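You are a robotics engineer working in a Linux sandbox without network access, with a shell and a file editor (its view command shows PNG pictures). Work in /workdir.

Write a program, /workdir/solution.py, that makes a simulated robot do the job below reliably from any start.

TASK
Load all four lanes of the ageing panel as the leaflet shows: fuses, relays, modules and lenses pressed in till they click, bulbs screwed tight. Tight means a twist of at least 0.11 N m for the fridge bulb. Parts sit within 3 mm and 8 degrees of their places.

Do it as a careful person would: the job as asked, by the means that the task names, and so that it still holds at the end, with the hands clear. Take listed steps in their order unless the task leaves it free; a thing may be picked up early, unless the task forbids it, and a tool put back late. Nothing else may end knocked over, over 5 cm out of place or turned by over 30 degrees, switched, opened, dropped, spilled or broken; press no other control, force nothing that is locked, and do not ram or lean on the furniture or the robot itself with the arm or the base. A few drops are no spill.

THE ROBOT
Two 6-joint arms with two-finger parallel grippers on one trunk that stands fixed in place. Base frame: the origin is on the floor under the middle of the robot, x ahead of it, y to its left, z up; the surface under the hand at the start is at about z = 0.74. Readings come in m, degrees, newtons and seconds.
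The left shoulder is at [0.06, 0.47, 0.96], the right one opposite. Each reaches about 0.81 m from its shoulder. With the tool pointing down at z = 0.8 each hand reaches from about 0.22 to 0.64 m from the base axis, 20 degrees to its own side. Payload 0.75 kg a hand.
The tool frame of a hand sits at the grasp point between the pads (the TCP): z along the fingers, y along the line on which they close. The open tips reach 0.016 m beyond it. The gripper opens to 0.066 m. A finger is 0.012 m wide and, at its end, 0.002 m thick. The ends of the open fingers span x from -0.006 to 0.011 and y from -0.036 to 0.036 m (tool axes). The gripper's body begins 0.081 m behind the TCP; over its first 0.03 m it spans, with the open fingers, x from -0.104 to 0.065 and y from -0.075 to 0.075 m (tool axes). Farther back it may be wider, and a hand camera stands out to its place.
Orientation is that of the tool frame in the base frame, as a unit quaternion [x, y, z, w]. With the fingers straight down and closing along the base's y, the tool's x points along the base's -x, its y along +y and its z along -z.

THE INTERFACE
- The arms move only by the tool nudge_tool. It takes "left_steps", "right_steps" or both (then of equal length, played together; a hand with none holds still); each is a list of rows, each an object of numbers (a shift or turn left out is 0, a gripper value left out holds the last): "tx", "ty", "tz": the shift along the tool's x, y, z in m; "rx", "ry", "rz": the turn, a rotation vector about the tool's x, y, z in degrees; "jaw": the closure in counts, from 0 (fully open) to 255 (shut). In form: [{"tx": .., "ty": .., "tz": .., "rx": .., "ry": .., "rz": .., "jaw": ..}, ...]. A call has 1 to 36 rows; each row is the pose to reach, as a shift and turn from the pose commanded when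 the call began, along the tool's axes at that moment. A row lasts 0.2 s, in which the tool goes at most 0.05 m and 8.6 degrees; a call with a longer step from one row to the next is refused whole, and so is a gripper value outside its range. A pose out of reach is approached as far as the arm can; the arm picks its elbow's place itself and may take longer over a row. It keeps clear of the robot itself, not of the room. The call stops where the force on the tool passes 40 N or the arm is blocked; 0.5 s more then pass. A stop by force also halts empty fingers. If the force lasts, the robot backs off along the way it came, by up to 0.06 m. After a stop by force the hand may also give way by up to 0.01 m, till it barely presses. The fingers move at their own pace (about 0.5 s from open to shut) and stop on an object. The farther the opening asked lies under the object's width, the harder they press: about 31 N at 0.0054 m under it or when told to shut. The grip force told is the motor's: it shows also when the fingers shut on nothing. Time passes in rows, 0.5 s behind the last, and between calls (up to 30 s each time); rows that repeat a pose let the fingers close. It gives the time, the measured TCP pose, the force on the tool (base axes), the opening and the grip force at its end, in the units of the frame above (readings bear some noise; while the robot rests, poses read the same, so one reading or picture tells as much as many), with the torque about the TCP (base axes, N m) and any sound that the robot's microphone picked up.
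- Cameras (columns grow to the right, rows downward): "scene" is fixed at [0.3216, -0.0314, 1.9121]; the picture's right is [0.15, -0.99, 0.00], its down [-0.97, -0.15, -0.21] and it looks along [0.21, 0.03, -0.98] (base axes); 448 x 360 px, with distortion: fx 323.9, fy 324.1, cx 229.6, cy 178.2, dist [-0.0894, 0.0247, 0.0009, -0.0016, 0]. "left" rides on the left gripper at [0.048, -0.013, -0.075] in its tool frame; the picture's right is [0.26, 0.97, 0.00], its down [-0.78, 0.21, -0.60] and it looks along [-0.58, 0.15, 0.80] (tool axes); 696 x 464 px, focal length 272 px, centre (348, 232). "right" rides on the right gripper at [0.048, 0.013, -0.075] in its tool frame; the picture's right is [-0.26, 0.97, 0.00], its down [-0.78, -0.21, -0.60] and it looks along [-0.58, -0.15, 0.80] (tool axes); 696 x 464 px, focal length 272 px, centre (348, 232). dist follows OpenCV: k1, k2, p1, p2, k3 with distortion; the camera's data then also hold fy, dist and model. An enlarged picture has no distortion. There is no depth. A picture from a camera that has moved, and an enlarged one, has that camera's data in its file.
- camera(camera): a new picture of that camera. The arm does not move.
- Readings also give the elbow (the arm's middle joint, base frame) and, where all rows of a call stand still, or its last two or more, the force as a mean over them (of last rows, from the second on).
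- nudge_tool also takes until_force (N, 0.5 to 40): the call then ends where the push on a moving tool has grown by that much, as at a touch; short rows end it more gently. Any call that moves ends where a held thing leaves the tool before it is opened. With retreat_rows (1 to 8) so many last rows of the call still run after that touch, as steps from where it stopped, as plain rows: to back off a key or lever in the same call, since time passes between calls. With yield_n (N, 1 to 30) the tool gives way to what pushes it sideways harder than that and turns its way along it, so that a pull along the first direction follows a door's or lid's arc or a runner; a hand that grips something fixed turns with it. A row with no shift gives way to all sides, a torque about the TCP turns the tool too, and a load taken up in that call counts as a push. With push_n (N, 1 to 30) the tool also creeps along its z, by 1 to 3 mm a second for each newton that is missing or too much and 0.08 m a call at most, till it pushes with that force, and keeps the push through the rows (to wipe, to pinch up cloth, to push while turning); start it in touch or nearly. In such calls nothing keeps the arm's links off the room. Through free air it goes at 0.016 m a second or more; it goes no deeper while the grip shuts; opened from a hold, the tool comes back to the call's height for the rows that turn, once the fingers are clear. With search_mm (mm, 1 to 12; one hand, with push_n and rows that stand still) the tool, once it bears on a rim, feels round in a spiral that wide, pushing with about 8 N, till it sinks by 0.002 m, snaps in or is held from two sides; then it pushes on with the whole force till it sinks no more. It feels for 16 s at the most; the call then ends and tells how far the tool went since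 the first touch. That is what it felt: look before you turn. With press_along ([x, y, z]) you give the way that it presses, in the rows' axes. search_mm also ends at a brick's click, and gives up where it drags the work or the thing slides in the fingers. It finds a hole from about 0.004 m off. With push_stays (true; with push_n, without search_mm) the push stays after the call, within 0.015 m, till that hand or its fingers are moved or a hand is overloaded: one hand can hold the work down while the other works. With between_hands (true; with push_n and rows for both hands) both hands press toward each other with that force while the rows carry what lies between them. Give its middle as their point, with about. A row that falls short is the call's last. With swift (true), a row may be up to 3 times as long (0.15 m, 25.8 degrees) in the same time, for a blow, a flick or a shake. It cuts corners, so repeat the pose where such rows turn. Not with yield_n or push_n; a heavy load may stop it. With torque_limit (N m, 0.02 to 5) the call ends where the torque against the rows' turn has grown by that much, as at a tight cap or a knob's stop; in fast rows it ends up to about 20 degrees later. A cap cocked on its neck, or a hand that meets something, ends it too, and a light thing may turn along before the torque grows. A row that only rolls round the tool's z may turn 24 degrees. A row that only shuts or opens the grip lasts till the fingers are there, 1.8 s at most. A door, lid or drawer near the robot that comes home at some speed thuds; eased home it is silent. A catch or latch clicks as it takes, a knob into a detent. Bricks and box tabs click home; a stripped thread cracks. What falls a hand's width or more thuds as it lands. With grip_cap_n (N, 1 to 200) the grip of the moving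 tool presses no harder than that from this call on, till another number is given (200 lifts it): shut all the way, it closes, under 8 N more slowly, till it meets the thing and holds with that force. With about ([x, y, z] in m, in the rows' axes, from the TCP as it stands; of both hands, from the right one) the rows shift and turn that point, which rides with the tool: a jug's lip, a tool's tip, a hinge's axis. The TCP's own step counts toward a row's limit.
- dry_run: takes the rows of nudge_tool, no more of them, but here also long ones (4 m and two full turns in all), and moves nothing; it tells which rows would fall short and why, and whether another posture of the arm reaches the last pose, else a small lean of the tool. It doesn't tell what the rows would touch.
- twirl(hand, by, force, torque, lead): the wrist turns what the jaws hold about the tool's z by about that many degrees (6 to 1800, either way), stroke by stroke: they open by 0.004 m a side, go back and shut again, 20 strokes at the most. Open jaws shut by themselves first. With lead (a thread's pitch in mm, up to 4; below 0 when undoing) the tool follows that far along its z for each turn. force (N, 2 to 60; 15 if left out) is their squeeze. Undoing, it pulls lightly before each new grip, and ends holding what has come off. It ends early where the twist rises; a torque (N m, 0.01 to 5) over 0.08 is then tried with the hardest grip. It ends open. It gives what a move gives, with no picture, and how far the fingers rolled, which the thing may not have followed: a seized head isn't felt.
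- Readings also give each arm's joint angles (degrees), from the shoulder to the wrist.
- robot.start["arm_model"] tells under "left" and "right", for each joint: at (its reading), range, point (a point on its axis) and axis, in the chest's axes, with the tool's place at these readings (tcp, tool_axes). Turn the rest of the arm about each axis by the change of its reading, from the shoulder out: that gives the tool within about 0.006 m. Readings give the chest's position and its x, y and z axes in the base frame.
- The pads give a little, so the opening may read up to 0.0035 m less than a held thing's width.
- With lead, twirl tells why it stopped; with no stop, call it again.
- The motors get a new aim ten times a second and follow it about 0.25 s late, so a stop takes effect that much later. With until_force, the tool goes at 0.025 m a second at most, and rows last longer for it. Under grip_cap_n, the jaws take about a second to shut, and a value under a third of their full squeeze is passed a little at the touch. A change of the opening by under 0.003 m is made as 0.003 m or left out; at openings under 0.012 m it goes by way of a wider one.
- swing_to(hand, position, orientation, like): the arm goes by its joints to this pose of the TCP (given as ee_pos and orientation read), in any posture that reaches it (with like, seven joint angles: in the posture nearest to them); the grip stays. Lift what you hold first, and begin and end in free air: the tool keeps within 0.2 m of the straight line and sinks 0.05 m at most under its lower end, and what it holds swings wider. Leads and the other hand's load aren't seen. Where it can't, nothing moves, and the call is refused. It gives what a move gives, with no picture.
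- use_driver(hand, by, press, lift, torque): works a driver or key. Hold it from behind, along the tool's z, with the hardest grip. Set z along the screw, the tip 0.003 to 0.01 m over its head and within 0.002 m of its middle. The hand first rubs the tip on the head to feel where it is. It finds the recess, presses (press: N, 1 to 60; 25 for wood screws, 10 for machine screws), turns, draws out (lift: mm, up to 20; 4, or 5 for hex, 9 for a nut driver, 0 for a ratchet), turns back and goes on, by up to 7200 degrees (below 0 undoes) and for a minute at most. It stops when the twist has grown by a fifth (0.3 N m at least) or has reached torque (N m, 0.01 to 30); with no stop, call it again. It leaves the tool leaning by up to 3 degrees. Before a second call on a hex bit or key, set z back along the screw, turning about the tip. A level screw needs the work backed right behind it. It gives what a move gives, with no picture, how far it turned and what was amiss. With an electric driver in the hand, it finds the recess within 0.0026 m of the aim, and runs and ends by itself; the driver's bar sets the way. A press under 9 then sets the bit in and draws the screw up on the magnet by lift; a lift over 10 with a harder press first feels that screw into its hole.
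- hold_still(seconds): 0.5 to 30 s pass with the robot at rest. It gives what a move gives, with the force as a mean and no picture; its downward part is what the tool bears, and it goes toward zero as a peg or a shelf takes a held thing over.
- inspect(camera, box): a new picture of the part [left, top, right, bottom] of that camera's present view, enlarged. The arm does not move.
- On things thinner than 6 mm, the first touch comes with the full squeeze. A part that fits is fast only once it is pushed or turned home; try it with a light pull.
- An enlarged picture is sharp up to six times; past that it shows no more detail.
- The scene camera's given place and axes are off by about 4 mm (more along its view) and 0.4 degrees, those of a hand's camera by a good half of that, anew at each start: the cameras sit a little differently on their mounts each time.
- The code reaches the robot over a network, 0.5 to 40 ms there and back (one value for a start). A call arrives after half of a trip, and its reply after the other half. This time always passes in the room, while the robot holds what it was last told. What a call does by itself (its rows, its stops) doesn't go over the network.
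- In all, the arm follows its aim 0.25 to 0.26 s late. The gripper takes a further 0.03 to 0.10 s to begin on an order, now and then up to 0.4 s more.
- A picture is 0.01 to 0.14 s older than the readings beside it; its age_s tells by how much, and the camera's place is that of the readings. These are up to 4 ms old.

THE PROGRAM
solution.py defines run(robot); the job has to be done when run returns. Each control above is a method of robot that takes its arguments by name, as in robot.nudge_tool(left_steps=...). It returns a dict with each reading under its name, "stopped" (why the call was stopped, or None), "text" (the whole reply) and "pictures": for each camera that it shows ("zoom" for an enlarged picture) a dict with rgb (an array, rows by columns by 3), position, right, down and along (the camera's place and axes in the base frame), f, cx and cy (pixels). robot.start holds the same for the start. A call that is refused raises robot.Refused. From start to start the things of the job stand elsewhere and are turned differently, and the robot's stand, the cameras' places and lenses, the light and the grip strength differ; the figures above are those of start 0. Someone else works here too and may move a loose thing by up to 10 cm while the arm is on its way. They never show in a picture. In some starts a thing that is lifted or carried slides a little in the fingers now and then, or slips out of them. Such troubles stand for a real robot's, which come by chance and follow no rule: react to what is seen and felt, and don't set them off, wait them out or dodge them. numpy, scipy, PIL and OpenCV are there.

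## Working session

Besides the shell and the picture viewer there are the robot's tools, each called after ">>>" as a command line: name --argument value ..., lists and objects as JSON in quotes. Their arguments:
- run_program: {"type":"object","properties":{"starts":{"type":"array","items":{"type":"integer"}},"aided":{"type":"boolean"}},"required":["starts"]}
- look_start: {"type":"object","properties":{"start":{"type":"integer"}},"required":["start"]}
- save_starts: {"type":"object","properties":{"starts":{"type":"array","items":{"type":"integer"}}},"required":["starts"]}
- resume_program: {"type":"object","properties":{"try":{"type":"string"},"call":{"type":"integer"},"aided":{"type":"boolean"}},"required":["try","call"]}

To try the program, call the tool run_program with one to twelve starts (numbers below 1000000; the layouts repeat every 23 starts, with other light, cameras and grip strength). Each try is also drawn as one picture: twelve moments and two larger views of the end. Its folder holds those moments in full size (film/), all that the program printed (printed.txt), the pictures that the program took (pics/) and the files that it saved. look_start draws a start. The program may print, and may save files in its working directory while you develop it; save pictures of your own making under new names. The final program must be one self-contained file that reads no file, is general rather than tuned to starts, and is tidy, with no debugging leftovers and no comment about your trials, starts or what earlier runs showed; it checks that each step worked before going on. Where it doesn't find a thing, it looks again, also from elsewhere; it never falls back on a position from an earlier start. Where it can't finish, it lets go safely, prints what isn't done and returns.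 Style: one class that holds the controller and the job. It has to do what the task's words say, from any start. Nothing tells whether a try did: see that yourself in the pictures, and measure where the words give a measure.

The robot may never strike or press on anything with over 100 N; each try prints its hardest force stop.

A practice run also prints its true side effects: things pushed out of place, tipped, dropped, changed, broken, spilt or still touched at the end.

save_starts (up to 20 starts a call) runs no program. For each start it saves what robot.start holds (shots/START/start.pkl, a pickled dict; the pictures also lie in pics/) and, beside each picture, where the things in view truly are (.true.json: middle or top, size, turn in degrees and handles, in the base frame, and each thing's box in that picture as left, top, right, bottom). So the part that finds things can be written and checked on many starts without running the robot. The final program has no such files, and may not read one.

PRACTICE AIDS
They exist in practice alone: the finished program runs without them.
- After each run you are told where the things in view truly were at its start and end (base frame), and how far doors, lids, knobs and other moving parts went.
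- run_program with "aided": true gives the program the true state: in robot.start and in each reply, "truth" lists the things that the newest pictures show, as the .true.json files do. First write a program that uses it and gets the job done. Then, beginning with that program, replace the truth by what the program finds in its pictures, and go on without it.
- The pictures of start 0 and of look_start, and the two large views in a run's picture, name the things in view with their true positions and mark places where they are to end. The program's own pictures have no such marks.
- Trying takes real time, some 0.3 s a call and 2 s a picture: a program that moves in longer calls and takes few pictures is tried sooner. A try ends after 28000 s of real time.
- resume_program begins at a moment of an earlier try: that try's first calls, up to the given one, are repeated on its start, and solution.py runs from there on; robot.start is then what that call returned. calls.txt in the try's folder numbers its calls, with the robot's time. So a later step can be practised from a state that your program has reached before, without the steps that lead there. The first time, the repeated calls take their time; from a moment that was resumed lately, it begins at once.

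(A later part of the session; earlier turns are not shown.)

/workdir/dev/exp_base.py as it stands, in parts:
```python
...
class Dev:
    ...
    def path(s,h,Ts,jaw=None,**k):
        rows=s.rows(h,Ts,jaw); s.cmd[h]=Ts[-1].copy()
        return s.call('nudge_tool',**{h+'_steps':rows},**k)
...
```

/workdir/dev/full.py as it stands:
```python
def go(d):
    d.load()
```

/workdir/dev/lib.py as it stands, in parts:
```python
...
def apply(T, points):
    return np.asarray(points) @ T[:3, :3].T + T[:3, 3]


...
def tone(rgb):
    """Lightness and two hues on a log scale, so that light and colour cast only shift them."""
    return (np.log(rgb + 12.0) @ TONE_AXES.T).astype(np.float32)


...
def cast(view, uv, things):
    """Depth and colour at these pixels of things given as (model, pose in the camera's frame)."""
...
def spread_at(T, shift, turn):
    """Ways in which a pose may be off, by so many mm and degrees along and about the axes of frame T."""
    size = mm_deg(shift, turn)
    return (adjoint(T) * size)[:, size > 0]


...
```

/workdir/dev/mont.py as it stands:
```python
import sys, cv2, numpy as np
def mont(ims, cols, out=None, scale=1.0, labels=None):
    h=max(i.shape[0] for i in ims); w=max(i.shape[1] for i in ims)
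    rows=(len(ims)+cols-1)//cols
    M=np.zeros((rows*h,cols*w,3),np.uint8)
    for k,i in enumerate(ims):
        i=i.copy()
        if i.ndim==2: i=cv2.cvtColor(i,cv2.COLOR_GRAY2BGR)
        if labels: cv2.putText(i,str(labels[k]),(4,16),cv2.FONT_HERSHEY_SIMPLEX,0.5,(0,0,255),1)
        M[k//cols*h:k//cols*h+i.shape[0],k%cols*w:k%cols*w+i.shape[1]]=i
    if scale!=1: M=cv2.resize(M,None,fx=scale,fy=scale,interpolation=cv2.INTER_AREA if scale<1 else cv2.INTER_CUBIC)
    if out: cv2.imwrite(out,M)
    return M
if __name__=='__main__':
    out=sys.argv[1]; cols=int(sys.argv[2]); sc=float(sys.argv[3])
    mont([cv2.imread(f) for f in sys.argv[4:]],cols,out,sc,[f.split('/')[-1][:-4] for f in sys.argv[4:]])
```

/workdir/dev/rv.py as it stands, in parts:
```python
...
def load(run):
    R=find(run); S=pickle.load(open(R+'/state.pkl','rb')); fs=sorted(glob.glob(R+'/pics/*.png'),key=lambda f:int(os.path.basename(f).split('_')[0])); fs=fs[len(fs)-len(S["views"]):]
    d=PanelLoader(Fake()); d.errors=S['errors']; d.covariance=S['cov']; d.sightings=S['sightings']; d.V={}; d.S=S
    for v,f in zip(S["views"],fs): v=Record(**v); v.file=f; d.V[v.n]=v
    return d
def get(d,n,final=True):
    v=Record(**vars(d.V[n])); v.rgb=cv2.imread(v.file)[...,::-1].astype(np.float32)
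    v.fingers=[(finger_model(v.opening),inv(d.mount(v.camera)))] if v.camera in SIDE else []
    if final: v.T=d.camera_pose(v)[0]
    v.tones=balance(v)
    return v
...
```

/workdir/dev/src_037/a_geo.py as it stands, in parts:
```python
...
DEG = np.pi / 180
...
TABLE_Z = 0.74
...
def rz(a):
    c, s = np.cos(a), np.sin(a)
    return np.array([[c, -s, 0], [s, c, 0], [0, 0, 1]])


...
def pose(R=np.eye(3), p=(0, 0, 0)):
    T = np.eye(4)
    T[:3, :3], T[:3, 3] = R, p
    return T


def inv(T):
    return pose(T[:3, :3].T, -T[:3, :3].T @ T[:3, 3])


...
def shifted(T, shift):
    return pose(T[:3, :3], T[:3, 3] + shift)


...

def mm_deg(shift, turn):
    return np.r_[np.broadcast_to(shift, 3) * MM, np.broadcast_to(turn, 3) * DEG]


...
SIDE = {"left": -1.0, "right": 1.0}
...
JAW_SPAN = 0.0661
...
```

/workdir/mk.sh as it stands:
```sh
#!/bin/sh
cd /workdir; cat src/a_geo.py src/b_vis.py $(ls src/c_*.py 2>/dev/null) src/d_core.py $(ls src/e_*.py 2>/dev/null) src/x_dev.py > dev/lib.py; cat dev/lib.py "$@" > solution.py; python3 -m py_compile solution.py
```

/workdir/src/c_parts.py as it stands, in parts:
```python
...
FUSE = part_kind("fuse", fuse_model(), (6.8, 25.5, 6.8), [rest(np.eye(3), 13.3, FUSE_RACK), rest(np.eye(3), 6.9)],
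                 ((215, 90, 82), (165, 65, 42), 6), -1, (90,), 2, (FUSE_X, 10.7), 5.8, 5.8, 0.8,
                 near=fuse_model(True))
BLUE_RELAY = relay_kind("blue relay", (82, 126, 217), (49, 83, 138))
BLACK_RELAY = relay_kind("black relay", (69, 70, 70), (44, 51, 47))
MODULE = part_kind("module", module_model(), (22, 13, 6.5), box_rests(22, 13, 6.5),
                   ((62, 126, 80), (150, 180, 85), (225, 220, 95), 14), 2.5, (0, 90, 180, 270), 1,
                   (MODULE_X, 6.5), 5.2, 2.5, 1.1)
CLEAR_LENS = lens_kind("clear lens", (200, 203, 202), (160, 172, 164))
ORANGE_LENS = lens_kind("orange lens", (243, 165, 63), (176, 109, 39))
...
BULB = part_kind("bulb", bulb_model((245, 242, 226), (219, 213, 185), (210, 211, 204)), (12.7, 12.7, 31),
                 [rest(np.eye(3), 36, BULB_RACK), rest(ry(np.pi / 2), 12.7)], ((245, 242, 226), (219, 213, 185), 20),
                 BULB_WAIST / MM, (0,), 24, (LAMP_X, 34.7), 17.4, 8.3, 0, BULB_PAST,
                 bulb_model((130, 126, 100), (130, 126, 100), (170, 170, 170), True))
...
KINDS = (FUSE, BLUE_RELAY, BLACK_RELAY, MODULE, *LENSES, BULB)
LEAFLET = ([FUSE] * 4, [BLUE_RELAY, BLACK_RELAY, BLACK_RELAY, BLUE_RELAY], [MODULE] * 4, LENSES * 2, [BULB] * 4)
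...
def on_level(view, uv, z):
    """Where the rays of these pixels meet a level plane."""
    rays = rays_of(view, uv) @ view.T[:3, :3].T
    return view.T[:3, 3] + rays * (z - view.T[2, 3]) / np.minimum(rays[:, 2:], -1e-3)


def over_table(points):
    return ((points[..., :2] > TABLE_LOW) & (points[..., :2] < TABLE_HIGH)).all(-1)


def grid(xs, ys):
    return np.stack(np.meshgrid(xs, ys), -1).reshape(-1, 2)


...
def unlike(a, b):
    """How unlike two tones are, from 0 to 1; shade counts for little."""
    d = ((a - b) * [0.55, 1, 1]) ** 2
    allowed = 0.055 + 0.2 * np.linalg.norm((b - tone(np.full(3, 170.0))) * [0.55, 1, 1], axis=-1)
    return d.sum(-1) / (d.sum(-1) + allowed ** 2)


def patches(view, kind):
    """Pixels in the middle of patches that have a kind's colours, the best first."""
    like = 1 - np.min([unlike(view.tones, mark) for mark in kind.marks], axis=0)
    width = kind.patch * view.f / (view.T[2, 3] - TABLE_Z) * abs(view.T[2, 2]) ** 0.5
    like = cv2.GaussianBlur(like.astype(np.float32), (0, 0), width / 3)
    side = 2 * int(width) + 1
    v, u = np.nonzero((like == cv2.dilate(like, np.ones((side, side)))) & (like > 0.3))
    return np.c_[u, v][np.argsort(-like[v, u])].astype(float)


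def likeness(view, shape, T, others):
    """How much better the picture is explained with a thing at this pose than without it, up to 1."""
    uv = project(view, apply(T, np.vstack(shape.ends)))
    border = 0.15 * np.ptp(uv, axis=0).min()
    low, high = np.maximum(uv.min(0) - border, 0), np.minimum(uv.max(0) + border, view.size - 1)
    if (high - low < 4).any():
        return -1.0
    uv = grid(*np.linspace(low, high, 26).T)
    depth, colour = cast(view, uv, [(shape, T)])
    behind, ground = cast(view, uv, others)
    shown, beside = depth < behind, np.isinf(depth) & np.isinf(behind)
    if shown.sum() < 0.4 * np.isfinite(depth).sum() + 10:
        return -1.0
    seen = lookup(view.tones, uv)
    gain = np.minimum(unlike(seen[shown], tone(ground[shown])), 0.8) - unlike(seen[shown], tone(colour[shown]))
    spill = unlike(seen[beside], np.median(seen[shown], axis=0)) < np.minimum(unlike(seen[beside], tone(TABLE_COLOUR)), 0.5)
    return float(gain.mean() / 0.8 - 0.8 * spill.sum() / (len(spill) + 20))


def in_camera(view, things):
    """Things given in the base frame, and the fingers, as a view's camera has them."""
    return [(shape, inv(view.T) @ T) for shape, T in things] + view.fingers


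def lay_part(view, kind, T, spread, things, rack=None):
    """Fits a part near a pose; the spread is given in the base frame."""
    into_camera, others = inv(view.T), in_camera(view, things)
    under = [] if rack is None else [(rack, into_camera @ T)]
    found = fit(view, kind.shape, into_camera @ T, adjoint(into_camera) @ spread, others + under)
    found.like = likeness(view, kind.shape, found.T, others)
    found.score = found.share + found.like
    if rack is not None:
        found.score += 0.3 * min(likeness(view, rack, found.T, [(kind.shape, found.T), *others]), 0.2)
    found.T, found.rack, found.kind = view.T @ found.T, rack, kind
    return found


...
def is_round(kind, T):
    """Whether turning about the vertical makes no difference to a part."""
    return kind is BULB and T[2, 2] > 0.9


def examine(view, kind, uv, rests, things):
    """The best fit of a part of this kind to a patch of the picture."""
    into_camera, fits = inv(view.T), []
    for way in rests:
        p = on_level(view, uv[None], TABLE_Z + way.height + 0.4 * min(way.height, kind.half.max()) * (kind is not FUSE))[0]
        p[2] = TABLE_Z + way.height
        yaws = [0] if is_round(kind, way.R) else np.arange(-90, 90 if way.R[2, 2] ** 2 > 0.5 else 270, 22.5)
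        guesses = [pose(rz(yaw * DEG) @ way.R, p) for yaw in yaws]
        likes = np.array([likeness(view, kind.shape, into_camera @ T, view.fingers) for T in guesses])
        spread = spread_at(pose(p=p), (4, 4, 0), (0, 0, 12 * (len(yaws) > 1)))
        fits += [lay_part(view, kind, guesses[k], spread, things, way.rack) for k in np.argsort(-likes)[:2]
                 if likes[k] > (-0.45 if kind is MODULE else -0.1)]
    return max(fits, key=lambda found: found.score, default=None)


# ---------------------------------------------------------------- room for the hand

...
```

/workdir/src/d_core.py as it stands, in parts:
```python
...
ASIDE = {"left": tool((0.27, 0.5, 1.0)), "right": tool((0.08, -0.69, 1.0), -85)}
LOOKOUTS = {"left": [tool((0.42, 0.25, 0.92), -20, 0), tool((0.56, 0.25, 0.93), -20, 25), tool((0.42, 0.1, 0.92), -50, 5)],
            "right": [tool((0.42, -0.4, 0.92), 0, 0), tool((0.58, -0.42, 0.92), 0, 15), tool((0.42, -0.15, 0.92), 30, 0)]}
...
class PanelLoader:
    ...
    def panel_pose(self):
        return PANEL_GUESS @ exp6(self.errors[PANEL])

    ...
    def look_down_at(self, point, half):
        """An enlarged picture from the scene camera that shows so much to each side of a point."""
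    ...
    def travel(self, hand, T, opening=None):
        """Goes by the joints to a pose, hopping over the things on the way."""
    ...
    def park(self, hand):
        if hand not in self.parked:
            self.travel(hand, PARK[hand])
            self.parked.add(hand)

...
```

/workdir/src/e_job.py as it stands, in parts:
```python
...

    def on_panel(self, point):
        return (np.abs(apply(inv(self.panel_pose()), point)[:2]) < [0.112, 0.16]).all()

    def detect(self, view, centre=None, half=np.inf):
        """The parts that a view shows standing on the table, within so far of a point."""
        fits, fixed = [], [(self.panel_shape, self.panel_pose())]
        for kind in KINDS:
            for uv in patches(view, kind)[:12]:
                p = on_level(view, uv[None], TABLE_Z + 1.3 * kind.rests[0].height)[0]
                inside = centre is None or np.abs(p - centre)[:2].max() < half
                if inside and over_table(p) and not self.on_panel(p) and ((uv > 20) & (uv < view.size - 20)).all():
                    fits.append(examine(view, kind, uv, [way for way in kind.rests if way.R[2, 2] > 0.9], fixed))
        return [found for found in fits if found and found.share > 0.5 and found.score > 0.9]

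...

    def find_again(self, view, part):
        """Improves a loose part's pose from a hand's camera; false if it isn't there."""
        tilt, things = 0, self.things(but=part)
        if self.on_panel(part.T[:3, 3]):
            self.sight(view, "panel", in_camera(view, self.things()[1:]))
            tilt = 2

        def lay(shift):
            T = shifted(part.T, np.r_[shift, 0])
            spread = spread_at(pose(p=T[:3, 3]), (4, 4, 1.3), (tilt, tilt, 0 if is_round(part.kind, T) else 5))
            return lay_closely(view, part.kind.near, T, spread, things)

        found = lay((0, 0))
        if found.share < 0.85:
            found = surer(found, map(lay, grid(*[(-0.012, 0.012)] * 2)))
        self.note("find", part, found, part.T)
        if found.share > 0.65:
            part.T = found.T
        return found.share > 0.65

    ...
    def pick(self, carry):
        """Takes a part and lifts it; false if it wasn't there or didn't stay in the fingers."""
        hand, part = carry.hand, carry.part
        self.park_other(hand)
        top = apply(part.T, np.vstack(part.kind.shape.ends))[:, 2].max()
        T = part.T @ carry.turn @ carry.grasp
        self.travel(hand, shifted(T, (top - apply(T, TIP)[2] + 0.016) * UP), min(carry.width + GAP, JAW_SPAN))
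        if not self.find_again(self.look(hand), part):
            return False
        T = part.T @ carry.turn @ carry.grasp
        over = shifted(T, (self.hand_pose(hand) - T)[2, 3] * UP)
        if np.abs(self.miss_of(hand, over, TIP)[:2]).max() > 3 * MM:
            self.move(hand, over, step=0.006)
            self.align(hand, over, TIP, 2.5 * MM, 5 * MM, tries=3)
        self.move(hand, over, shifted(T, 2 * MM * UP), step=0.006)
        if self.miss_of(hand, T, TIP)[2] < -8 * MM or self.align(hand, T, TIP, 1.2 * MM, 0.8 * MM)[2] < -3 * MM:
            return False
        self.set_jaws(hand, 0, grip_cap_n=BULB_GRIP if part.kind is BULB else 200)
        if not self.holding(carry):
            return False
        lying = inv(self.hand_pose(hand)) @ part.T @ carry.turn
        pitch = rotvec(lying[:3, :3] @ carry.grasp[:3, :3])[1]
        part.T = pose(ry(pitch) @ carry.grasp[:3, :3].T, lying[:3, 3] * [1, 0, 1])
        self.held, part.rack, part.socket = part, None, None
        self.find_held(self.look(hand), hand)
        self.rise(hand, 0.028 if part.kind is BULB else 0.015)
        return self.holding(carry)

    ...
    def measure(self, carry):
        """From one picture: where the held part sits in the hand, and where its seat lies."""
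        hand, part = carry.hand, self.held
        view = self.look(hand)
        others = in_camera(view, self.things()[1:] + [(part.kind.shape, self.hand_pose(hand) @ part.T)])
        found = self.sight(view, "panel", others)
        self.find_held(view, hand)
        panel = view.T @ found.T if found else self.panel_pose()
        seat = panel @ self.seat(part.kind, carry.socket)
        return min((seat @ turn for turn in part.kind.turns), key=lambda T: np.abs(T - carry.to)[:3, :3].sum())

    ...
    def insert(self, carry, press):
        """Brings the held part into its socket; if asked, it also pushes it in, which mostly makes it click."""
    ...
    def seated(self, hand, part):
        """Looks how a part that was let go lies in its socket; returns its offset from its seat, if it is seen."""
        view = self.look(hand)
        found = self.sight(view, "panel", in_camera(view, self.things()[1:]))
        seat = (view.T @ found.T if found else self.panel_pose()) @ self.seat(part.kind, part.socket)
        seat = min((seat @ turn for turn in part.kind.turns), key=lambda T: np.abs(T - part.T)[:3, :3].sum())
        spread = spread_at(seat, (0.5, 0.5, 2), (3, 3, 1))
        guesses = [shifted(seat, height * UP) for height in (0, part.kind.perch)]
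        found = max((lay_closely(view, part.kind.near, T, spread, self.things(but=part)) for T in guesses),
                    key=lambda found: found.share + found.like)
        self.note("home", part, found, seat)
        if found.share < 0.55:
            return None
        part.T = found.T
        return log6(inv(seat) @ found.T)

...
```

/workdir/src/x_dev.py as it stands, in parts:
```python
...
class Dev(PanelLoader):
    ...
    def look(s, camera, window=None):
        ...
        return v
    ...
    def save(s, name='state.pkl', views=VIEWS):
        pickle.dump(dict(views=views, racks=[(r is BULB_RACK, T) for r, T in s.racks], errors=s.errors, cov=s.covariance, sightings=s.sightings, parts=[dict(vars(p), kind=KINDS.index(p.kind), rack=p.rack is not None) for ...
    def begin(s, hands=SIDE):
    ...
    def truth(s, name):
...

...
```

```bash
cd /workdir; cp -r src dev/src_039; python3 - <<'E'
import re
s=open('src/c_parts.py').read()
a=s.index('def patches(view, kind):'); b=s.index('def likeness(')
s=s[:a]+'''def novelty(view, things):
    """For each pixel, how unlike it is to what these things and the table would show there."""
    steps = [np.arange(1, n, 3) for n in view.size]
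    colour = cast(view, grid(*steps), in_camera(view, things))[1].reshape(len(steps[1]), -1, 3)
    due = cv2.resize(tone(colour), tuple(view.size), interpolation=cv2.INTER_NEAREST)
    return unlike(view.tones, due)


def patches(view, kind, novel):
    """Pixels in the middle of novel patches that have a kind's colours, the best first."""
    like = np.minimum(1 - np.min([unlike(view.tones, mark) for mark in kind.marks], axis=0), 1.6 * novel)
    width = kind.patch * view.f / (view.T[2, 3] - TABLE_Z) * abs(view.T[2, 2]) ** 0.5
    like = cv2.GaussianBlur(like.astype(np.float32), (0, 0), width / 3)
    side = 2 * int(width) + 1
    v, u = np.nonzero((like == cv2.dilate(like, np.ones((side, side)))) & (like > 0.3))
    return np.c_[u, v][np.argsort(-like[v, u])].astype(float)


'''+s[b:]
a=s.index('def examine('); b=s.index('# ---------------------------------------------------------------- room for the hand')
s=s[:a]+'''def examine(view, kind, uv, way, things, floor):
    """Fits to a patch of the picture of a part that lies in this way, on the table or askew on a higher floor."""
    into_camera, others = inv(view.T), in_camera(view, things)
    p = on_level(view, uv[None], floor + way.height + 0.4 * min(way.height, kind.half.max()) * (kind is not FUSE))[0]
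    p[2] = floor + way.height
    yaws = [0] if is_round(kind, way.R) else np.arange(0, 180 if way.R[2, 2] ** 2 > 0.5 else 360, 22.5)

    def like(T):
        return likeness(view, kind.shape, into_camera @ T, others)

    def best_turns():
        return sorted((pose(rz(yaw * DEG) @ way.R, p) for yaw in yaws), key=like)[:-3:-1]

    T = best_turns()[0]
    if like(T) < (-0.45 if kind is MODULE else -0.15):
        return []
    for step in (0.6, 0.4):
        T = max((shifted(T, np.r_[shift, 0] * step * kind.half.min()) for shift in grid(*[(-1, 0, 1)] * 2)), key=like)
    p, askew = T[:3, 3], floor > TABLE_Z
    spread = spread_at(pose(p=p), (4, 4, 5 * askew), (14 * askew, 14 * askew, 12 * (len(yaws) > 1)))
    return [lay_part(view, kind, T, spread, things, way.rack) for T in best_turns()]


'''+s[b:]
open('src/c_parts.py','w').write(s)

s=open('src/e_job.py').read()
a=s.index('    def detect('); b=s.index('    def find_again(')
s=s[:a]+'''    def missing(self):
        return [kind for kind in KINDS
                if sum(part.kind is kind for part in self.parts) < sum(step.count(kind) for step in LEAFLET)]

    def detect(self, view, anyhow):
        """Fits of the missing kinds to a view: standing on the table or, if asked, lying anyhow and anywhere."""
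        fits, things = [], self.things()
        novel, border = novelty(view, things), 0.1 * view.size
        for kind in self.missing():
            pixels = patches(view, kind, novel)
            pixels = pixels[((pixels > border) & (pixels < view.size - border)).all(1)]
            places = on_level(view, pixels, TABLE_Z + 1.3 * kind.rests[0].height)
            spots = [(uv, self.on_panel(p)) for uv, p in zip(pixels, places) if over_table(p)]
            for uv, raised in [spot for spot in spots if anyhow or not spot[1]][:8]:
                for way in kind.rests:
                    if (anyhow or way.R[2, 2] > 0.9) and not (raised and way.rack):
                        fits += examine(view, kind, uv, way, things, TABLE_Z + 0.03 * raised)
        return fits

    def overviews(self):
        """Batches of views: from the scene camera, then from one stand of a hand's camera after another."""
        for hand in SIDE:
            self.travel(hand, ASIDE[hand])
            self.parked.add(hand)
        yield [self.look_down_at((x, y, TABLE_Z), 0.15) for x, y in grid((0.32, 0.52, 0.72), np.arange(-0.6, 0.5, 0.2))]
        for hand, stands in LOOKOUTS.items():
            for stand in stands:
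                self.travel(hand, stand, JAW_SPAN)
                yield [self.look(hand)]
            self.park(hand)

    def adopt(self, found, former):
        """Takes a fit for a missing part, unless its place is taken or it has proved a mirage before."""
        kind, T = found.kind, found.T
        if (kind not in self.missing() or any(np.linalg.norm((part.T - T)[:3, 3]) < 0.018 for part in self.parts)
                or any(other is kind and np.linalg.norm((at - T)[:3, 3]) < 0.006 and at[:3, 2] @ T[:3, 2] > 0.8
                       for other, at in self.mirages)):
            return
        before = min((part.T for part in former if part.kind is kind), default=np.eye(4),
                     key=lambda at: np.linalg.norm((at - T)[:3, 3]))
        self.parts.append(Record(kind=kind, T=nearest([T, T @ pose(rz(np.pi))], before), socket=None, home=False))
        if found.rack and all(np.linalg.norm((at - T)[:2, 3]) > 0.02 for _, at in self.racks):
            self.racks.append((found.rack, T))

    def survey(self):
        """Finds the loose parts anew, the plain ones first, and looks on from elsewhere while some are missing."""
        former, self.parts = self.parts, [part for part in self.parts if part.socket is not None]
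        for views in self.overviews():
            for anyhow, least in ((False, 1.3), (False, 1.3), (True, 1.0)):
                fits = [found for view in views if self.missing() for found in self.detect(view, anyhow)]
                for found in sorted(fits, key=lambda found: -found.score):
                    if found.share > 0.5 and found.score > least:
                        self.adopt(found, former)
            if not self.missing():
                return

'''+s[b:]
s=s.replace("return min((seat @ turn for turn in part.kind.turns), key=lambda T: np.abs(T - carry.to)[:3, :3].sum())","return nearest([seat @ turn for turn in part.kind.turns], carry.to)")
s=s.replace("seat = min((seat @ turn for turn in part.kind.turns), key=lambda T: np.abs(T - part.T)[:3, :3].sum())","seat = nearest([seat @ turn for turn in part.kind.turns], part.T)")
s=s.replace("self.held, part.rack, part.socket = part, None, None","self.held, part.socket = part, None")
open('src/e_job.py','w').write(s)
s=open('src/a_geo.py').read()
s=s.replace('''def mm_deg(''','''def nearest(poses, T):
    """The one of these poses that is turned most like another."""
    return min(poses, key=lambda other: np.abs(other - T)[:3, :3].sum())


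def mm_deg(''')
open('src/a_geo.py','w').write(s)
s=open('src/x_dev.py').read()
s=s.replace("kind=KINDS.index(p.kind), rack=p.rack is not None)","kind=KINDS.index(p.kind))")
open('src/x_dev.py','w').write(s)
E
./mk.sh dev/full.py
cat > dev/det4.py <<'E'
import sys; sys.path.insert(0,'/workdir/dev')
from rv import *
NAMES={'banded fuse':FUSE,'blue relay':BLUE_RELAY,'black relay':BLACK_RELAY,'chip module':MODULE,'clear lens':CLEAR_LENS,'orange lens':ORANGE_LENS,'fridge bulb':BULB}
runs=sorted(sum([glob.glob('/workdir/runs/%s*'%p) for p in sys.argv[2:]],[]))
if sys.argv[1]!='all': runs=runs[int(sys.argv[1])::2]
for R in runs:
    d=load(R); t0=time.time(); truth=[]; views=[]
    for n,v in d.V.items():
        if not (v.camera=='scene' and (v.tag=='tile' or '021' not in R and 26<n<47)): continue
        for t in v.truth or []:
            if t['name'] in NAMES and not any(np.allclose(t['centre'],u['centre'],atol=0.003) for u in truth): truth.append(t)
        views.append(get(d,n))
    d.overviews=lambda:[views]; got=[]; passes=[]; allfits=[]
    det=d.detect
    def detect(v,a):
        if v is views[0]: passes.append(len(d.parts))
        f=det(v,a); allfits.extend(f); return f
    d.detect=detect; ad=d.adopt
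    def adopt(f,former):
        n=len(d.parts); ad(f,former)
        if len(d.parts)>n: got.append(f)
    d.adopt=adopt; d.survey()
    ok=lambda f:any(f.kind is NAMES[t['name']] and np.linalg.norm(f.T[:2,3]-t['centre'][:2])<0.016 for t in truth) or (f.kind is BULB and f.T[0,3]>0.6 and f.T[1,3]>0.08)
    print(R[14:],len(views),len(truth),'t',round(time.time()-t0),passes,len(d.parts),'low',[(round(float(f.score),2),f.kind.name) for f in sorted(got,key=lambda f:f.score)[:3]],'WRONG',[(f.kind.name,f.T[:2,3].round(2).tolist()) for f in got if not ok(f)],'false',[(round(float(f.score),2),f.kind.name) for f in sorted(allfits,key=lambda f:-f.score) if not ok(f)][:2],flush=True)
E
export OMP_NUM_THREADS=1 OPENBLAS_NUM_THREADS=1; (timeout 560 python3 dev/det4.py 0 039 > /tmp/d0.txt 2>&1 &  timeout 560 python3 dev/det4.py 1 039 > /tmp/d1.txt 2>&1; wait); cat /tmp/d0.txt /tmp/d1.txt
```

```text
039_start10 18 16 t 40 [0, 9, 11] 17 low [(1.1, 'fuse'), (1.16, 'fuse'), (1.16, 'fuse')] WRONG [] false [(0.37, 'bulb'), (0.33, 'black relay')]
039_start12 18 17 t 46 [0, 13, 14] 20 low [(1.03, 'module'), (1.12, 'orange lens'), (1.14, 'orange lens')] WRONG [] false [(0.79, 'black relay'), (0.78, 'black relay')]
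039_start14 18 16 t 18 [0, 19, 19] 20 low [(1.28, 'black relay'), (1.32, 'fuse'), (1.35, 'black relay')] WRONG [] false [(0.85, 'clear lens'), (0.82, 'clear lens')]
039_start16 18 16 t 39 [0, 16, 17] 20 low [(1.23, 'module'), (1.26, 'orange lens'), (1.27, 'fuse')] WRONG [] false [(0.95, 'clear lens'), (0.67, 'orange lens')]
039_start6 18 16 t 49 [0, 13, 13] 20 low [(1.14, 'orange lens'), (1.19, 'fuse'), (1.23, 'fuse')] WRONG [] false [(0.8, 'black relay'), (0.7, 'orange lens')]
039_start8 18 16 t 46 [0, 13, 13] 20 low [(1.09, 'module'), (1.15, 'module'), (1.23, 'fuse')] WRONG [] false [(0.87, 'orange lens'), (0.86, 'orange lens')]
039_start11 18 17 t 17 [0, 19, 19] 20 low [(1.17, 'orange lens'), (1.31, 'orange lens'), (1.32, 'fuse')] WRONG [] false [(0.74, 'orange lens'), (0.73, 'clear lens')]
039_start13 18 16 t 31 [0, 18, 18] 20 low [(1.18, 'orange lens'), (1.3, 'fuse'), (1.31, 'fuse')] WRONG [] false [(0.69, 'clear lens'), (0.69, 'clear lens')]
039_start15 18 16 t 47 [0, 10, 11] 20 low [(1.07, 'module'), (1.08, 'module'), (1.09, 'module')] WRONG [] false [(0.89, 'orange lens'), (0.79, 'orange lens')]
039_start19 18 16 t 38 [0, 15, 15] 20 low [(1.08, 'module'), (1.25, 'fuse'), (1.26, 'fuse')] WRONG [] false [(0.67, 'orange lens'), (0.64, 'clear lens')]
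039_start7 18 17 t 33 [0, 16, 17] 20 low [(1.03, 'module'), (1.25, 'blue relay'), (1.26, 'orange lens')] WRONG [] false [(0.76, 'clear lens'), (0.74, 'clear lens')]
039_start9 18 16 t 49 [0, 13, 13] 20 low [(1.06, 'orange lens'), (1.1, 'orange lens'), (1.14, 'module')] WRONG [] false [(0.87, 'clear lens'), (0.74, 'orange lens')]
```

```bash
cd /workdir; cat >> dev/det4.py <<'E'
    if os.environ.get('V'):
        print('   ',[(f.kind.name[:7],'%.2f %.2f'%(f.share,f.like)) for f in got])
        print('   missed',[(t['name'],t['centre'],[('%.2f %.2f'%(f.share,f.like)) for f in sorted(allfits,key=lambda f:-f.score) if f.kind is NAMES[t['name']] and np.linalg.norm(f.T[:2,3]-t['centre'][:2])<0.016][:3]) for t in truth if not any(np.linalg.norm(f.T[:2,3]-t['centre'][:2])<0.016 for f in got)])
        print('   false',[(f.kind.name[:7],'%.2f %.2f'%(f.share,f.like)) for f in sorted(allfits,key=lambda f:-f.score) if not ok(f)][:6])
E
export OMP_NUM_THREADS=1 OPENBLAS_NUM_THREADS=1 V=1; (timeout 560 python3 dev/det4.py all 039_start10 039_start16 > /tmp/d0.txt 2>&1 &  timeout 560 python3 dev/det4.py all 039_start15 039_start12 > /tmp/d1.txt 2>&1; wait); cat /tmp/d0.txt /tmp/d1.txt; python3 dev/rv.py 39:10 3 1 29 30 35 36 37 38
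```

```text
039_start10 18 16 t 46 [0, 9, 11] 17 low [(1.1, 'fuse'), (1.16, 'fuse'), (1.16, 'fuse')] WRONG [] false [(0.37, 'bulb'), (0.33, 'black relay')]
    [('bulb', '0.91 0.71'), ('orange ', '0.98 0.69'), ('bulb', '0.86 0.71'), ('clear l', '1.00 0.61'), ('blue re', '0.93 0.64'), ('orange ', '0.89 0.66'), ('blue re', '0.79 0.58'), ('module', '0.96 0.37'), ('module', '0.95 0.35'), ('bulb', '0.88 0.70'), ('clear l', '1.00 0.44'), ('bulb', '0.90 0.67'), ('module', '0.99 0.26'), ('module', '0.98 0.25'), ('fuse', '0.73 0.38'), ('fuse', '0.74 0.42'), ('fuse', '0.67 0.37')]
   missed [('banded fuse', [0.545, 0.341, 0.753], ['0.61 0.38', '0.61 0.38', '0.61 0.38']), ('black relay', [0.371, 0.06, 0.758], ['0.41 0.30', '0.36 0.32', '0.45 0.18']), ('black relay', [0.36, 0.111, 0.758], [])]
   false [('bulb', '0.24 0.14'), ('black r', '0.38 -0.05'), ('black r', '0.27 0.05'), ('black r', '0.27 0.05'), ('black r', '0.27 0.05'), ('bulb', '0.22 0.11')]
039_start16 18 16 t 37 [0, 16, 17] 20 low [(1.23, 'module'), (1.26, 'orange lens'), (1.27, 'fuse')] WRONG [] false [(0.95, 'clear lens'), (0.67, 'orange lens')]
    [('clear l', '1.00 0.80'), ('bulb', '0.98 0.74'), ('clear l', '0.99 0.74'), ('bulb', '1.00 0.66'), ('bulb', '0.96 0.70'), ('bulb', '0.98 0.66'), ('orange ', '0.91 0.77'), ('black r', '0.79 0.78'), ('black r', '0.81 0.74'), ('module', '1.00 0.49'), ('blue re', '0.75 0.71'), ('module', '1.00 0.42'), ('module', '1.00 0.41'), ('blue re', '0.66 0.73'), ('fuse', '0.88 0.48'), ('fuse', '0.82 0.45'), ('fuse', '0.79 0.47'), ('fuse', '0.81 0.46'), ('orange ', '0.71 0.54'), ('module', '0.99 0.24')]
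   missed []
   false [('clear l', '0.88 0.07'), ('orange ', '0.32 0.35'), ('orange ', '0.30 0.34'), ('orange ', '0.30 0.34'), ('clear l', '0.47 0.10'), ('orange ', '0.31 0.26')]
039_start12 18 17 t 48 [0, 13, 14] 20 low [(1.03, 'module'), (1.12, 'orange lens'), (1.14, 'orange lens')] WRONG [] false [(0.79, 'black relay'), (0.78, 'black relay')]
    [('bulb', '1.00 0.70'), ('bulb', '1.00 0.65'), ('clear l', '1.00 0.70'), ('bulb', '0.98 0.64'), ('clear l', '1.00 0.66'), ('blue re', '0.80 0.79'), ('blue re', '0.80 0.76'), ('module', '1.00 0.51'), ('module', '0.99 0.49'), ('fuse', '0.91 0.51'), ('fuse', '0.84 0.47'), ('black r', '0.65 0.70'), ('fuse', '0.79 0.46'), ('bulb', '1.00 0.64'), ('fuse', '0.81 0.46'), ('black r', '0.70 0.59'), ('module', '1.00 0.15'), ('orange ', '0.70 0.43'), ('orange ', '0.70 0.42'), ('module', '0.98 0.05')]
   missed []
   false [('black r', '0.68 0.11'), ('black r', '0.62 0.16'), ('orange ', '0.42 0.32'), ('orange ', '0.52 0.22'), ('orange ', '0.52 0.22'), ('orange ', '0.47 0.24')]
039_start15 18 16 t 46 [0, 10, 11] 20 low [(1.07, 'module'), (1.08, 'module'), (1.09, 'module')] WRONG [] false [(0.89, 'orange lens'), (0.79, 'orange lens')]
    [('bulb', '1.00 0.80'), ('bulb', '1.00 0.77'), ('bulb', '1.00 0.75'), ('clear l', '1.00 0.81'), ('bulb', '0.98 0.76'), ('clear l', '1.00 0.74'), ('black r', '0.74 0.69'), ('blue re', '0.63 0.71'), ('fuse', '0.78 0.49'), ('fuse', '0.78 0.49'), ('fuse', '0.80 0.49'), ('fuse', '0.82 0.45'), ('orange ', '0.70 0.53'), ('blue re', '0.71 0.47'), ('black r', '0.75 0.41'), ('orange ', '0.69 0.42'), ('module', '1.00 0.10'), ('module', '1.00 0.09'), ('module', '0.99 0.08'), ('module', '1.00 0.07')]
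   missed []
   false [('orange ', '0.60 0.30'), ('orange ', '0.55 0.24'), ('orange ', '0.54 0.24'), ('orange ', '0.65 0.11'), ('orange ', '0.34 0.41'), ('orange ', '0.35 0.40')]
```

View /workdir/v/a.png

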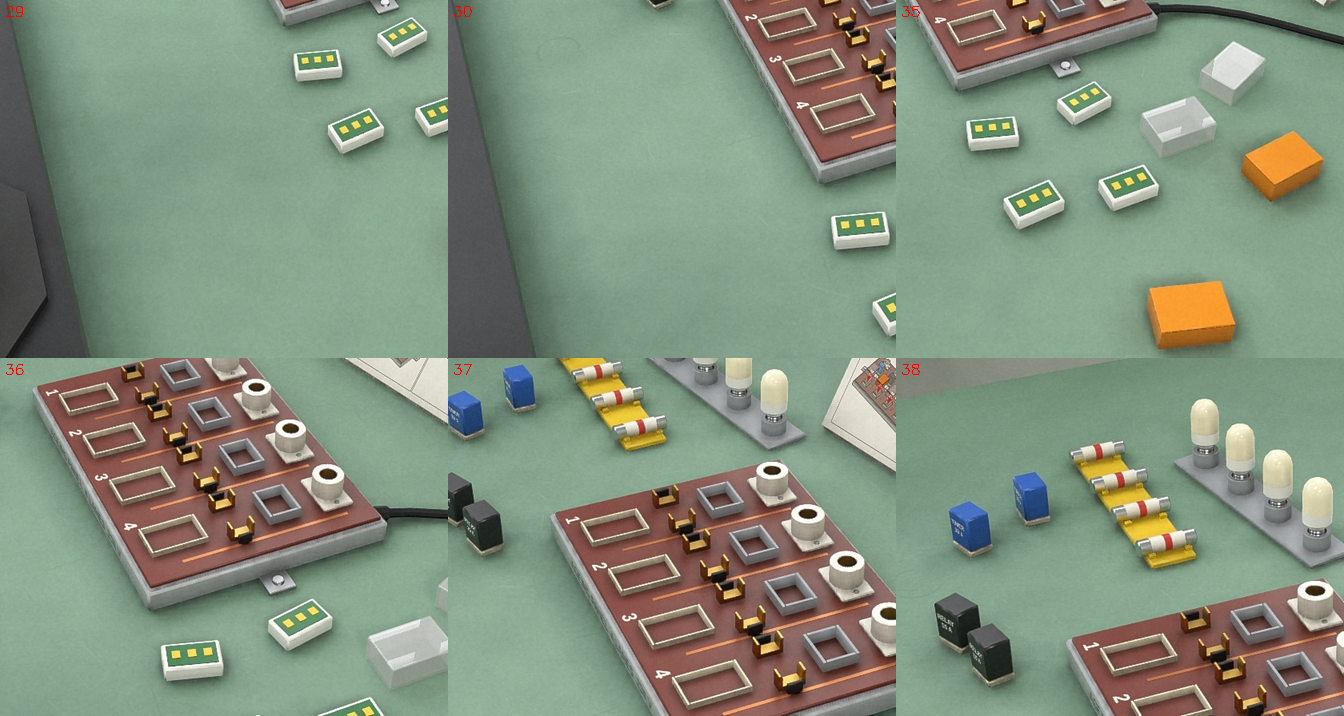

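```bash
cd /workdir; python3 - <<'E'
s=open('src/c_parts.py').read()
a=s.index('def patches(view, kind, novel):'); b=s.index('def likeness(')
s=s[:a]+'''def patches(view, kind, novel, wanted, apart):
    """Pixels in novel patches that have a kind's colours, the best first and so many patch widths apart."""
    like = np.minimum(1 - np.min([unlike(view.tones, mark) for mark in kind.marks], axis=0), 1.6 * novel)
    width = kind.patch * view.f / (view.T[2, 3] - TABLE_Z) * abs(view.T[2, 2]) ** 0.5
    like, pixels = cv2.GaussianBlur(like.astype(np.float32), (0, 0), width / 3) * wanted, []
    while like.max() > 0.3 and len(pixels) < 10 / apart:
        pixels.append(cv2.minMaxLoc(like)[3])
        cv2.circle(like, pixels[-1], int(apart * max(width, 6)), 0, -1)
    return np.array(pixels, float).reshape(-1, 2)


'''+s[b:]
s=s.replace("""    found.score = found.share + found.like
""","""    found.score = found.share + found.like - 0.15 * (T[2, 2] < 0.9)
""")
open('src/c_parts.py','w').write(s)
s=open('src/e_job.py').read()
a=s.index('    def detect('); b=s.index('    def overviews(')
s=s[:a]+'''    def detect(self, view, thorough):
        """Fits of the missing kinds to what a view shows on the table; a thorough look takes in the panel too."""
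        fits, things, uv = [], self.things(), grid(*map(np.arange, view.size))
        novel, inner = novelty(view, things), (np.abs(uv / view.size - 0.5) < 0.42).all(1)
        for kind in self.missing():
            places = on_level(view, uv, TABLE_Z + 1.3 * kind.rests[0].height)
            wanted = (inner & over_table(places) & (thorough | ~self.on_panel(places))).reshape(novel.shape)
            for pixel in patches(view, kind, novel, wanted, 0.5 if thorough else 1.2):
                raised, tried = self.on_panel(on_level(view, pixel[None], TABLE_Z + 0.04)[0]), []
                for way in kind.rests:
                    if not (raised and way.rack) and all(found.score < 1.4 for found in tried):
                        tried += examine(view, kind, pixel, way, things, TABLE_Z + 0.03 * raised)
                fits += tried
        return fits

'''+s[b:]
s=s.replace("""    def on_panel(self, point):
        return (np.abs(apply(inv(self.panel_pose()), point)[:2]) < [0.112, 0.16]).all()""","""    def on_panel(self, points):
        return (np.abs(apply(inv(self.panel_pose()), points)[..., :2]) < [0.112, 0.16]).all(-1)""")
s=s.replace("""            for anyhow, least in ((False, 1.3), (False, 1.3), (True, 1.0)):
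                fits = [found for view in views if self.missing() for found in self.detect(view, anyhow)]""","""            for thorough, least in ((False, 1.0), (True, 1.1), (True, 0.9)):
                fits = [found for view in views if self.missing() for found in self.detect(view, thorough)]""")
open('src/e_job.py','w').write(s)
s=open('dev/det4.py').read()
s=s.replace("for t in truth) or (f.kind","for t in truth) and f.T[2,2]>0.9 or (f.kind")
open('dev/det4.py','w').write(s)
E
./mk.sh dev/full.py; export OMP_NUM_THREADS=1 OPENBLAS_NUM_THREADS=1; (timeout 570 python3 dev/det4.py 0 039 > /tmp/d0.txt 2>&1 &  timeout 570 python3 dev/det4.py 1 039 > /tmp/d1.txt 2>&1; wait); cat /tmp/d0.txt /tmp/d1.txt
```

```text
039_start10 18 16 t 95 [0, 18] 20 low [(1.1, 'fuse'), (1.13, 'fuse'), (1.16, 'fuse')] WRONG [] false [(1.24, 'blue relay'), (1.24, 'blue relay')]
039_start12 18 17 t 70 [0] 20 low [(1.14, 'orange lens'), (1.18, 'module'), (1.2, 'orange lens')] WRONG [] false [(1.05, 'orange lens'), (1.01, 'orange lens')]
039_start14 18 16 t 50 [0] 20 low [(1.28, 'black relay'), (1.4, 'fuse'), (1.41, 'fuse')] WRONG [] false [(0.92, 'module'), (0.89, 'orange lens')]
039_start16 18 16 t 68 [0] 20 low [(1.24, 'module'), (1.25, 'fuse'), (1.26, 'orange lens')] WRONG [] false [(1.19, 'blue relay'), (1.12, 'orange lens')]
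039_start6 18 16 t 71 [0] 20 low [(1.14, 'orange lens'), (1.23, 'fuse'), (1.24, 'orange lens')] WRONG [] false [(1.19, 'clear lens'), (1.17, 'clear lens')]
039_start8 18 16 t 80 [0] 20 low [(1.09, 'module'), (1.21, 'module'), (1.25, 'fuse')] WRONG [] false [(1.25, 'blue relay'), (1.22, 'orange lens')]
039_start11 18 17 t 64 [0] 20 low [(1.17, 'orange lens'), (1.32, 'fuse'), (1.33, 'fuse')] WRONG [] false [(1.17, 'orange lens'), (1.11, 'orange lens')]
039_start13 18 16 t 68 [0] 20 low [(1.18, 'orange lens'), (1.28, 'fuse'), (1.31, 'fuse')] WRONG [] false [(1.27, 'orange lens'), (1.02, 'orange lens')]
039_start15 18 16 t 74 [0] 20 low [(1.08, 'module'), (1.09, 'module'), (1.1, 'module')] WRONG [] false [(1.6, 'clear lens'), (1.19, 'blue relay')]
039_start19 18 16 t 67 [0] 20 low [(1.13, 'module'), (1.27, 'fuse'), (1.3, 'fuse')] WRONG [] false [(1.03, 'blue relay'), (1.02, 'blue relay')]
039_start7 18 17 t 60 [0] 20 low [(1.03, 'module'), (1.25, 'blue relay'), (1.29, 'fuse')] WRONG [] false [(1.26, 'orange lens'), (1.21, 'orange lens')]
039_start9 18 16 t 83 [0] 20 low [(1.06, 'orange lens'), (1.13, 'orange lens'), (1.16, 'module')] WRONG [] false [(1.03, 'blue relay'), (0.99, 'blue relay')]
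```

```bash
cd /workdir; python3 - <<'E'
s=open('src/e_job.py').read()
s=s.replace("""                    if not (raised and way.rack) and all(found.score < 1.4 for found in tried):""","""                    likely = way.R[2, 2] > 0.9 or thorough and all(found.score < 1.4 for found in tried)
                    if likely and not (raised and way.rack):""")
open('src/e_job.py','w').write(s)
E
for s in 6 7 8 9 11 12 14 15 16 19; do echo "--- $s"; python3 dev/brief.py 39:$s 0 999 260 | awk '/^==/{p=($0~/relay/); h=$0; next} p{print substr(h,4,3) substr(h,length(h)) $0}' | grep -v '>None' | sed 's/f([^)]*)//; s/ c[0-9.]* / /'; done
```

```text
--- 6
blu3  #280 r 91/20>3 90/20:  [0.1 0.5 6.2] p12:4.0 SNAP p20:2.1 H(0.99|-0.7 -0.5 1.2|-3 2 1)
bla2  #301 r 82/30>2 90/30:  [0.2 -0.0 6.9] p12:5.1 SNAP p20:2.3 H(0.97|-0.6 -0.3 0.7|-2 2 0)
bla1  #342 r 92/35>1 -0/35:  [0.6 -0.0 8.0] p12:4.1 p20:1.1 H(0.96|0.9 -0.2 3.0|2 2 -1) p12:1.9 SNAP p19:4.0 H(0.98|-0.2 0.9 0.2|1 -4 -0)
blu0  #390 l -0/50>0 -0/50:  [-0.0 -0.1 8.5] p12:0.4 [-0.9 -0.3 8.1] p12:0.9 p20:1.3 H(0.66|1.1 -0.0 0.3|-1 8 -0) p12:7.3 p19:7.0 p24:7.1 H(0.67|0.4 0.0 0.7|-2 8 -1) p12:6.2 p19:6.3 p24:6.3 H(0.66|-0.0 0.0 1.3|-1 10 -1) p12:9.0 p19:9.0 p24:8.9 H(0
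blu0  #451 l -0/54>0 -0/60:  TROUBLE pick
blu0  #484 l -0/54>0 -0/60:  h(0.78|-6,1,-2|0,-25,2)
--- 7
blu3  #510 r 89/20>3 91/20:  h(0.89|0,-0,-10|-4,0,-0) [0.1 0.1 7.2] p12:3.9 p20:3.1 SNAP H(0.99|-0.9 -1.0 1.6|1 1 0)
bla2  #534 r 73/45>2 91/45:  [0.3 1.3 7.4] [0.0 -1.8 8.1] [-0.3 -1.1 8.1] [-1.0 -0.8 8.6] p12:1.1 p20:2.5 H(0.75|-0.8 -1.9 9.2|-15 -1 -1) p12:4.0 p19:5.7 p24:5.9 H(0.84|-0.8 -1.4 8.9|-8 2 0) SNAP p12:7.0 H(0.95|-1.3 -0.3 0.6|5 -1 0)
bla1  #642 r 89/35>1 1/35:  [0.0 0.1 8.3] p12:5.2 p20:2.4 H(0.92|-0.3 -0.2 2.1|4 -0 -3) p12:1.5 SNAP p19:2.3 H(0.99|0.3 0.2 -0.7|3 -3 1)
blu0  #681 l -118/45>0 -89/45:  [0.5 -0.9 7.7] p12:4.2 SNAP p20:5.1 H(0.93|0.0 -0.3 -0.1|-1 -1 -1)
--- 8
blu3  #268 r 91/20>3 90/20:  [0.2 0.6 6.0] p12:3.7 SNAP p20:2.6 H(1.00|-0.6 -0.7 1.5|-1 2 -0)
bla2  #292 r 85/45>2 90/45:  [0.1 -1.0 7.6] p12:5.2 p20:2.6 H(0.90|-0.9 -1.0 2.0|1 1 0) SNAP p12:1.6 H(0.93|-0.6 -0.1 0.5|5 2 1)
bla1  #340 r 89/35>1 0/35:  [-1.9 1.1 8.5] [-0.2 0.8 7.0] p12:3.3 p20:0.4 H(0.92|1.3 0.1 2.8|0 2 -1) p12:0.7 SNAP p19:4.3 H(0.92|1.2 0.3 -1.5|2 -0 0)
blu0  #400 l -119/50>0 0/50:  [1.0 0.1 7.3] p12:5.9 SNAP p20:1.7 H(0.87|-0.1 0.1 0.9|-2 2 -1)
--- 9
blu3  #213 r 90/15>3 90/15:  [-0.1 0.1 6.8] p12:3.0 SNAP p20:4.1 H(0.97|-0.3 -0.3 0.5|-1 0 0)
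bla2  #256 r -0/20>2 -0/20:  [-0.8 -1.1 8.5] p12:5.5 p20:1.2 H(0.89|0.5 0.0 1.3|6 0 1) p12:0.4 SNAP p19:2.3 H(0.98|0.6 -0.3 -2.1|2 -3 1)
bla1  #303 r 90/35>1 -0/35:  [0.4 0.1 7.6] p12:4.2 SNAP p20:3.0 H(0.82|-0.4 0.5 0.9|4 0 1)
blu0  #329 l 35/45>0 -0/45:  [0.4 0.3 8.1] p12:4.7 SNAP p20:3.4 H(0.97|0.2 0.7 0.9|-3 2 2)
--- 11
blu3  #295 r 92/20>3 90/20:  [0.1 0.6 6.9] p12:5.1 SNAP p20:1.4 H(0.99|-0.6 -0.4 1.3|-4 3 0)
bla2  #332 r 1/25>2 0/25:  [0.4 -1.3 8.6] [0.3 0.6 6.7] p12:3.5 SNAP p20:3.5 H(0.93|1.6 0.1 -1.6|3 4 1)
bla1  #361 r 60/40>1 90/40:  h(0.92|-0,-1,1|-5,-0,-1) [0.7 0.9 6.4] p12:1.6 p20:3.5 H(0.93|-0.7 -1.9 2.8|-3 2 1) SNAP p12:0.8 H(0.98|-0.4 -1.0 1.8|-1 4 1)
blu0  #400 l 30/45>0 0/45:  [0.2 0.1 7.2] p12:3.6 SNAP p20:3.0 H(0.97|1.3 1.0 0.7|-3 1 1)
--- 12
blu3  #238 r 90/20>3 90/20:  [0.3 0.5 6.1] p12:2.8 SNAP p20:3.9 H(0.97|-0.6 -0.3 0.7|-0 3 0)
bla2  #258 r 59/35>2 90/35:  [0.0 0.2 6.4] p12:3.5 p20:1.9 H(0.91|-1.0 -1.7 2.9|-2 2 0) SNAP p12:2.1 H(0.83|-0.4 -0.5 0.7|4 4 1)
bla1  #305 r 89/35>1 -0/35:  [-2.7 0.7 9.1] h(0.90|1,-0,-1|-0,-4,1) [-2.4 -0.2 8.2] [0.8 -0.0 7.3] p12:3.7 p20:2.6 H(0.89|0.7 0.1 1.3|6 4 -0) SNAP p12:1.1 H(0.93|1.4 -0.5 -1.1|2 4 -0)
blu0  #356 l -16/50>0 -0/50:  [0.1 0.4 7.8] p12:5.5 SNAP p20:2.2 H(0.94|1.3 1.3 0.5|-4 -1 -0)
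--- 14
blu3  #232 r 90/20>3 90/20:  [0.0 0.0 6.5] p12:2.9 SNAP p20:3.7 H(0.98|-0.6 -0.3 0.5|-1 3 1)
bla2  #256 r 84/45>2 90/45:  [-0.4 -2.1 8.3] [0.2 0.8 6.5] p12:2.7 p20:3.0 H(0.91|-0.9 -1.3 2.3|2 2 1) p12:1.4 SNAP p19:1.6 H(0.91|0.4 0.5 -0.3|6 0 1)
bla1  #317 r 30/35>1 0/35:  [-0.7 0.3 7.3] p12:3.5 p20:1.3 H(0.92|0.9 -0.7 1.9|3 1 -2) p12:0.3 SNAP p19:2.6 H(0.97|1.2 0.2 -1.9|2 -1 1)
blu0  #350 l 34/50>0 0/50:  [0.2 0.1 7.6] p12:5.5 SNAP p20:1.8 H(1.00|1.0 0.7 0.2|-3 -0 -0)
--- 15
blu3  #213 r 1/15>3 89/15:  [1.5 0.3 8.4] [-0.0 0.3 6.4] p12:3.4 SNAP p20:4.1 H(0.97|-0.7 -0.6 1.0|-0 2 0)
bla2  #244 r 78/25>2 89/25:  [-0.8 -1.6 9.4] [-0.8 -1.1 7.6] [-0.6 -1.2 7.6] [-1.0 -1.1 7.7] p12:5.5 SNAP p20:2.3 H(0.87|-0.8 0.2 -0.3|1 1 -0)
bla1  #315 r 90/35>1 -1/35:  [-1.1 0.7 7.9] p12:2.3 p20:3.9 H(0.82|0.1 0.5 1.9|4 0 -2) p12:1.1 SNAP p19:3.0 H(0.97|1.5 0.3 -1.9|2 -1 1)
blu0  #346 none
blu0  #346 none
blu0  #346 none
--- 16
blu3  #203 r 83/45>3 90/45:  [0.6 -0.7 8.5] p12:2.4 p20:5.2 H(0.97|0.3 3.1 3.2|-18 0 0) TROUBLE home
blu3  #228 r 90/12>3 90/30:  h(0.95|-0,0,2|7,1,-1) [0.2 0.6 6.3] p12:3.2 SNAP p20:3.3 H(0.97|-0.8 -0.8 1.9|-4 1 0)
bla2  #252 r 56/35>2 90/35:  h(0.88|0,0,0|4,-3,0) h(0.92|-0,-0,-6|-2,0,-0) h(0.99|-0,-0,1|-4,0,0) [0.3 1.0 6.7] p12:3.6 SNAP p20:4.1 H(0.94|-1.0 -0.9 1.6|-1 1 0)
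bla1  #295 r -0/30>1 -0/30:  [0.5 0.1 7.4] p12:4.0 SNAP p20:3.9 H(0.89|0.8 -0.3 -0.2|3 7 0)
blu0  #318 l -14/45>0 -0/45:  [-0.5 0.2 8.1] p12:4.1 SNAP p20:3.5 H(0.95|1.3 1.3 0.0|-3 0 1)
--- 19
blu3  #202 r 91/20>3 90/20:  [0.0 0.5 6.5] SNAP p12:6.2 H(1.00|-0.5 -0.3 1.1|-4 2 -1)
bla2  #243 r 0/20>2 0/20:  h(0.95|-1,0,1|-0,-4,0) [-1.1 1.3 7.6] h(0.97|1,-1,-1|-1,5,-1) [1.0 0.4 6.4] p12:3.8 SNAP p20:3.5 H(0.96|1.0 0.6 -1.0|3 5 1)
bla1  #278 r 89/45>1 90/45:  h(0.98|1,1,-3|-8,0,-3) [0.6 1.4 4.2] p12:3.4 p20:2.5 H(0.95|-0.3 -1.2 3.0|5 -2 1) p12:0.8 p19:2.3 p24:2.6 H(0.99|0.7 0.4 0.1|9 -0 -0) p12:0.5 SNAP p19:1.2 H(0.97|0.5 -0.2 0.2|5 -0 -1)
blu0  #323 l 3/45>0 0/45:  [0.8 0.0 7.2] p12:3.7 SNAP p20:3.7 H(0.97|-0.3 0.6 0.8|-2 1 2)
```

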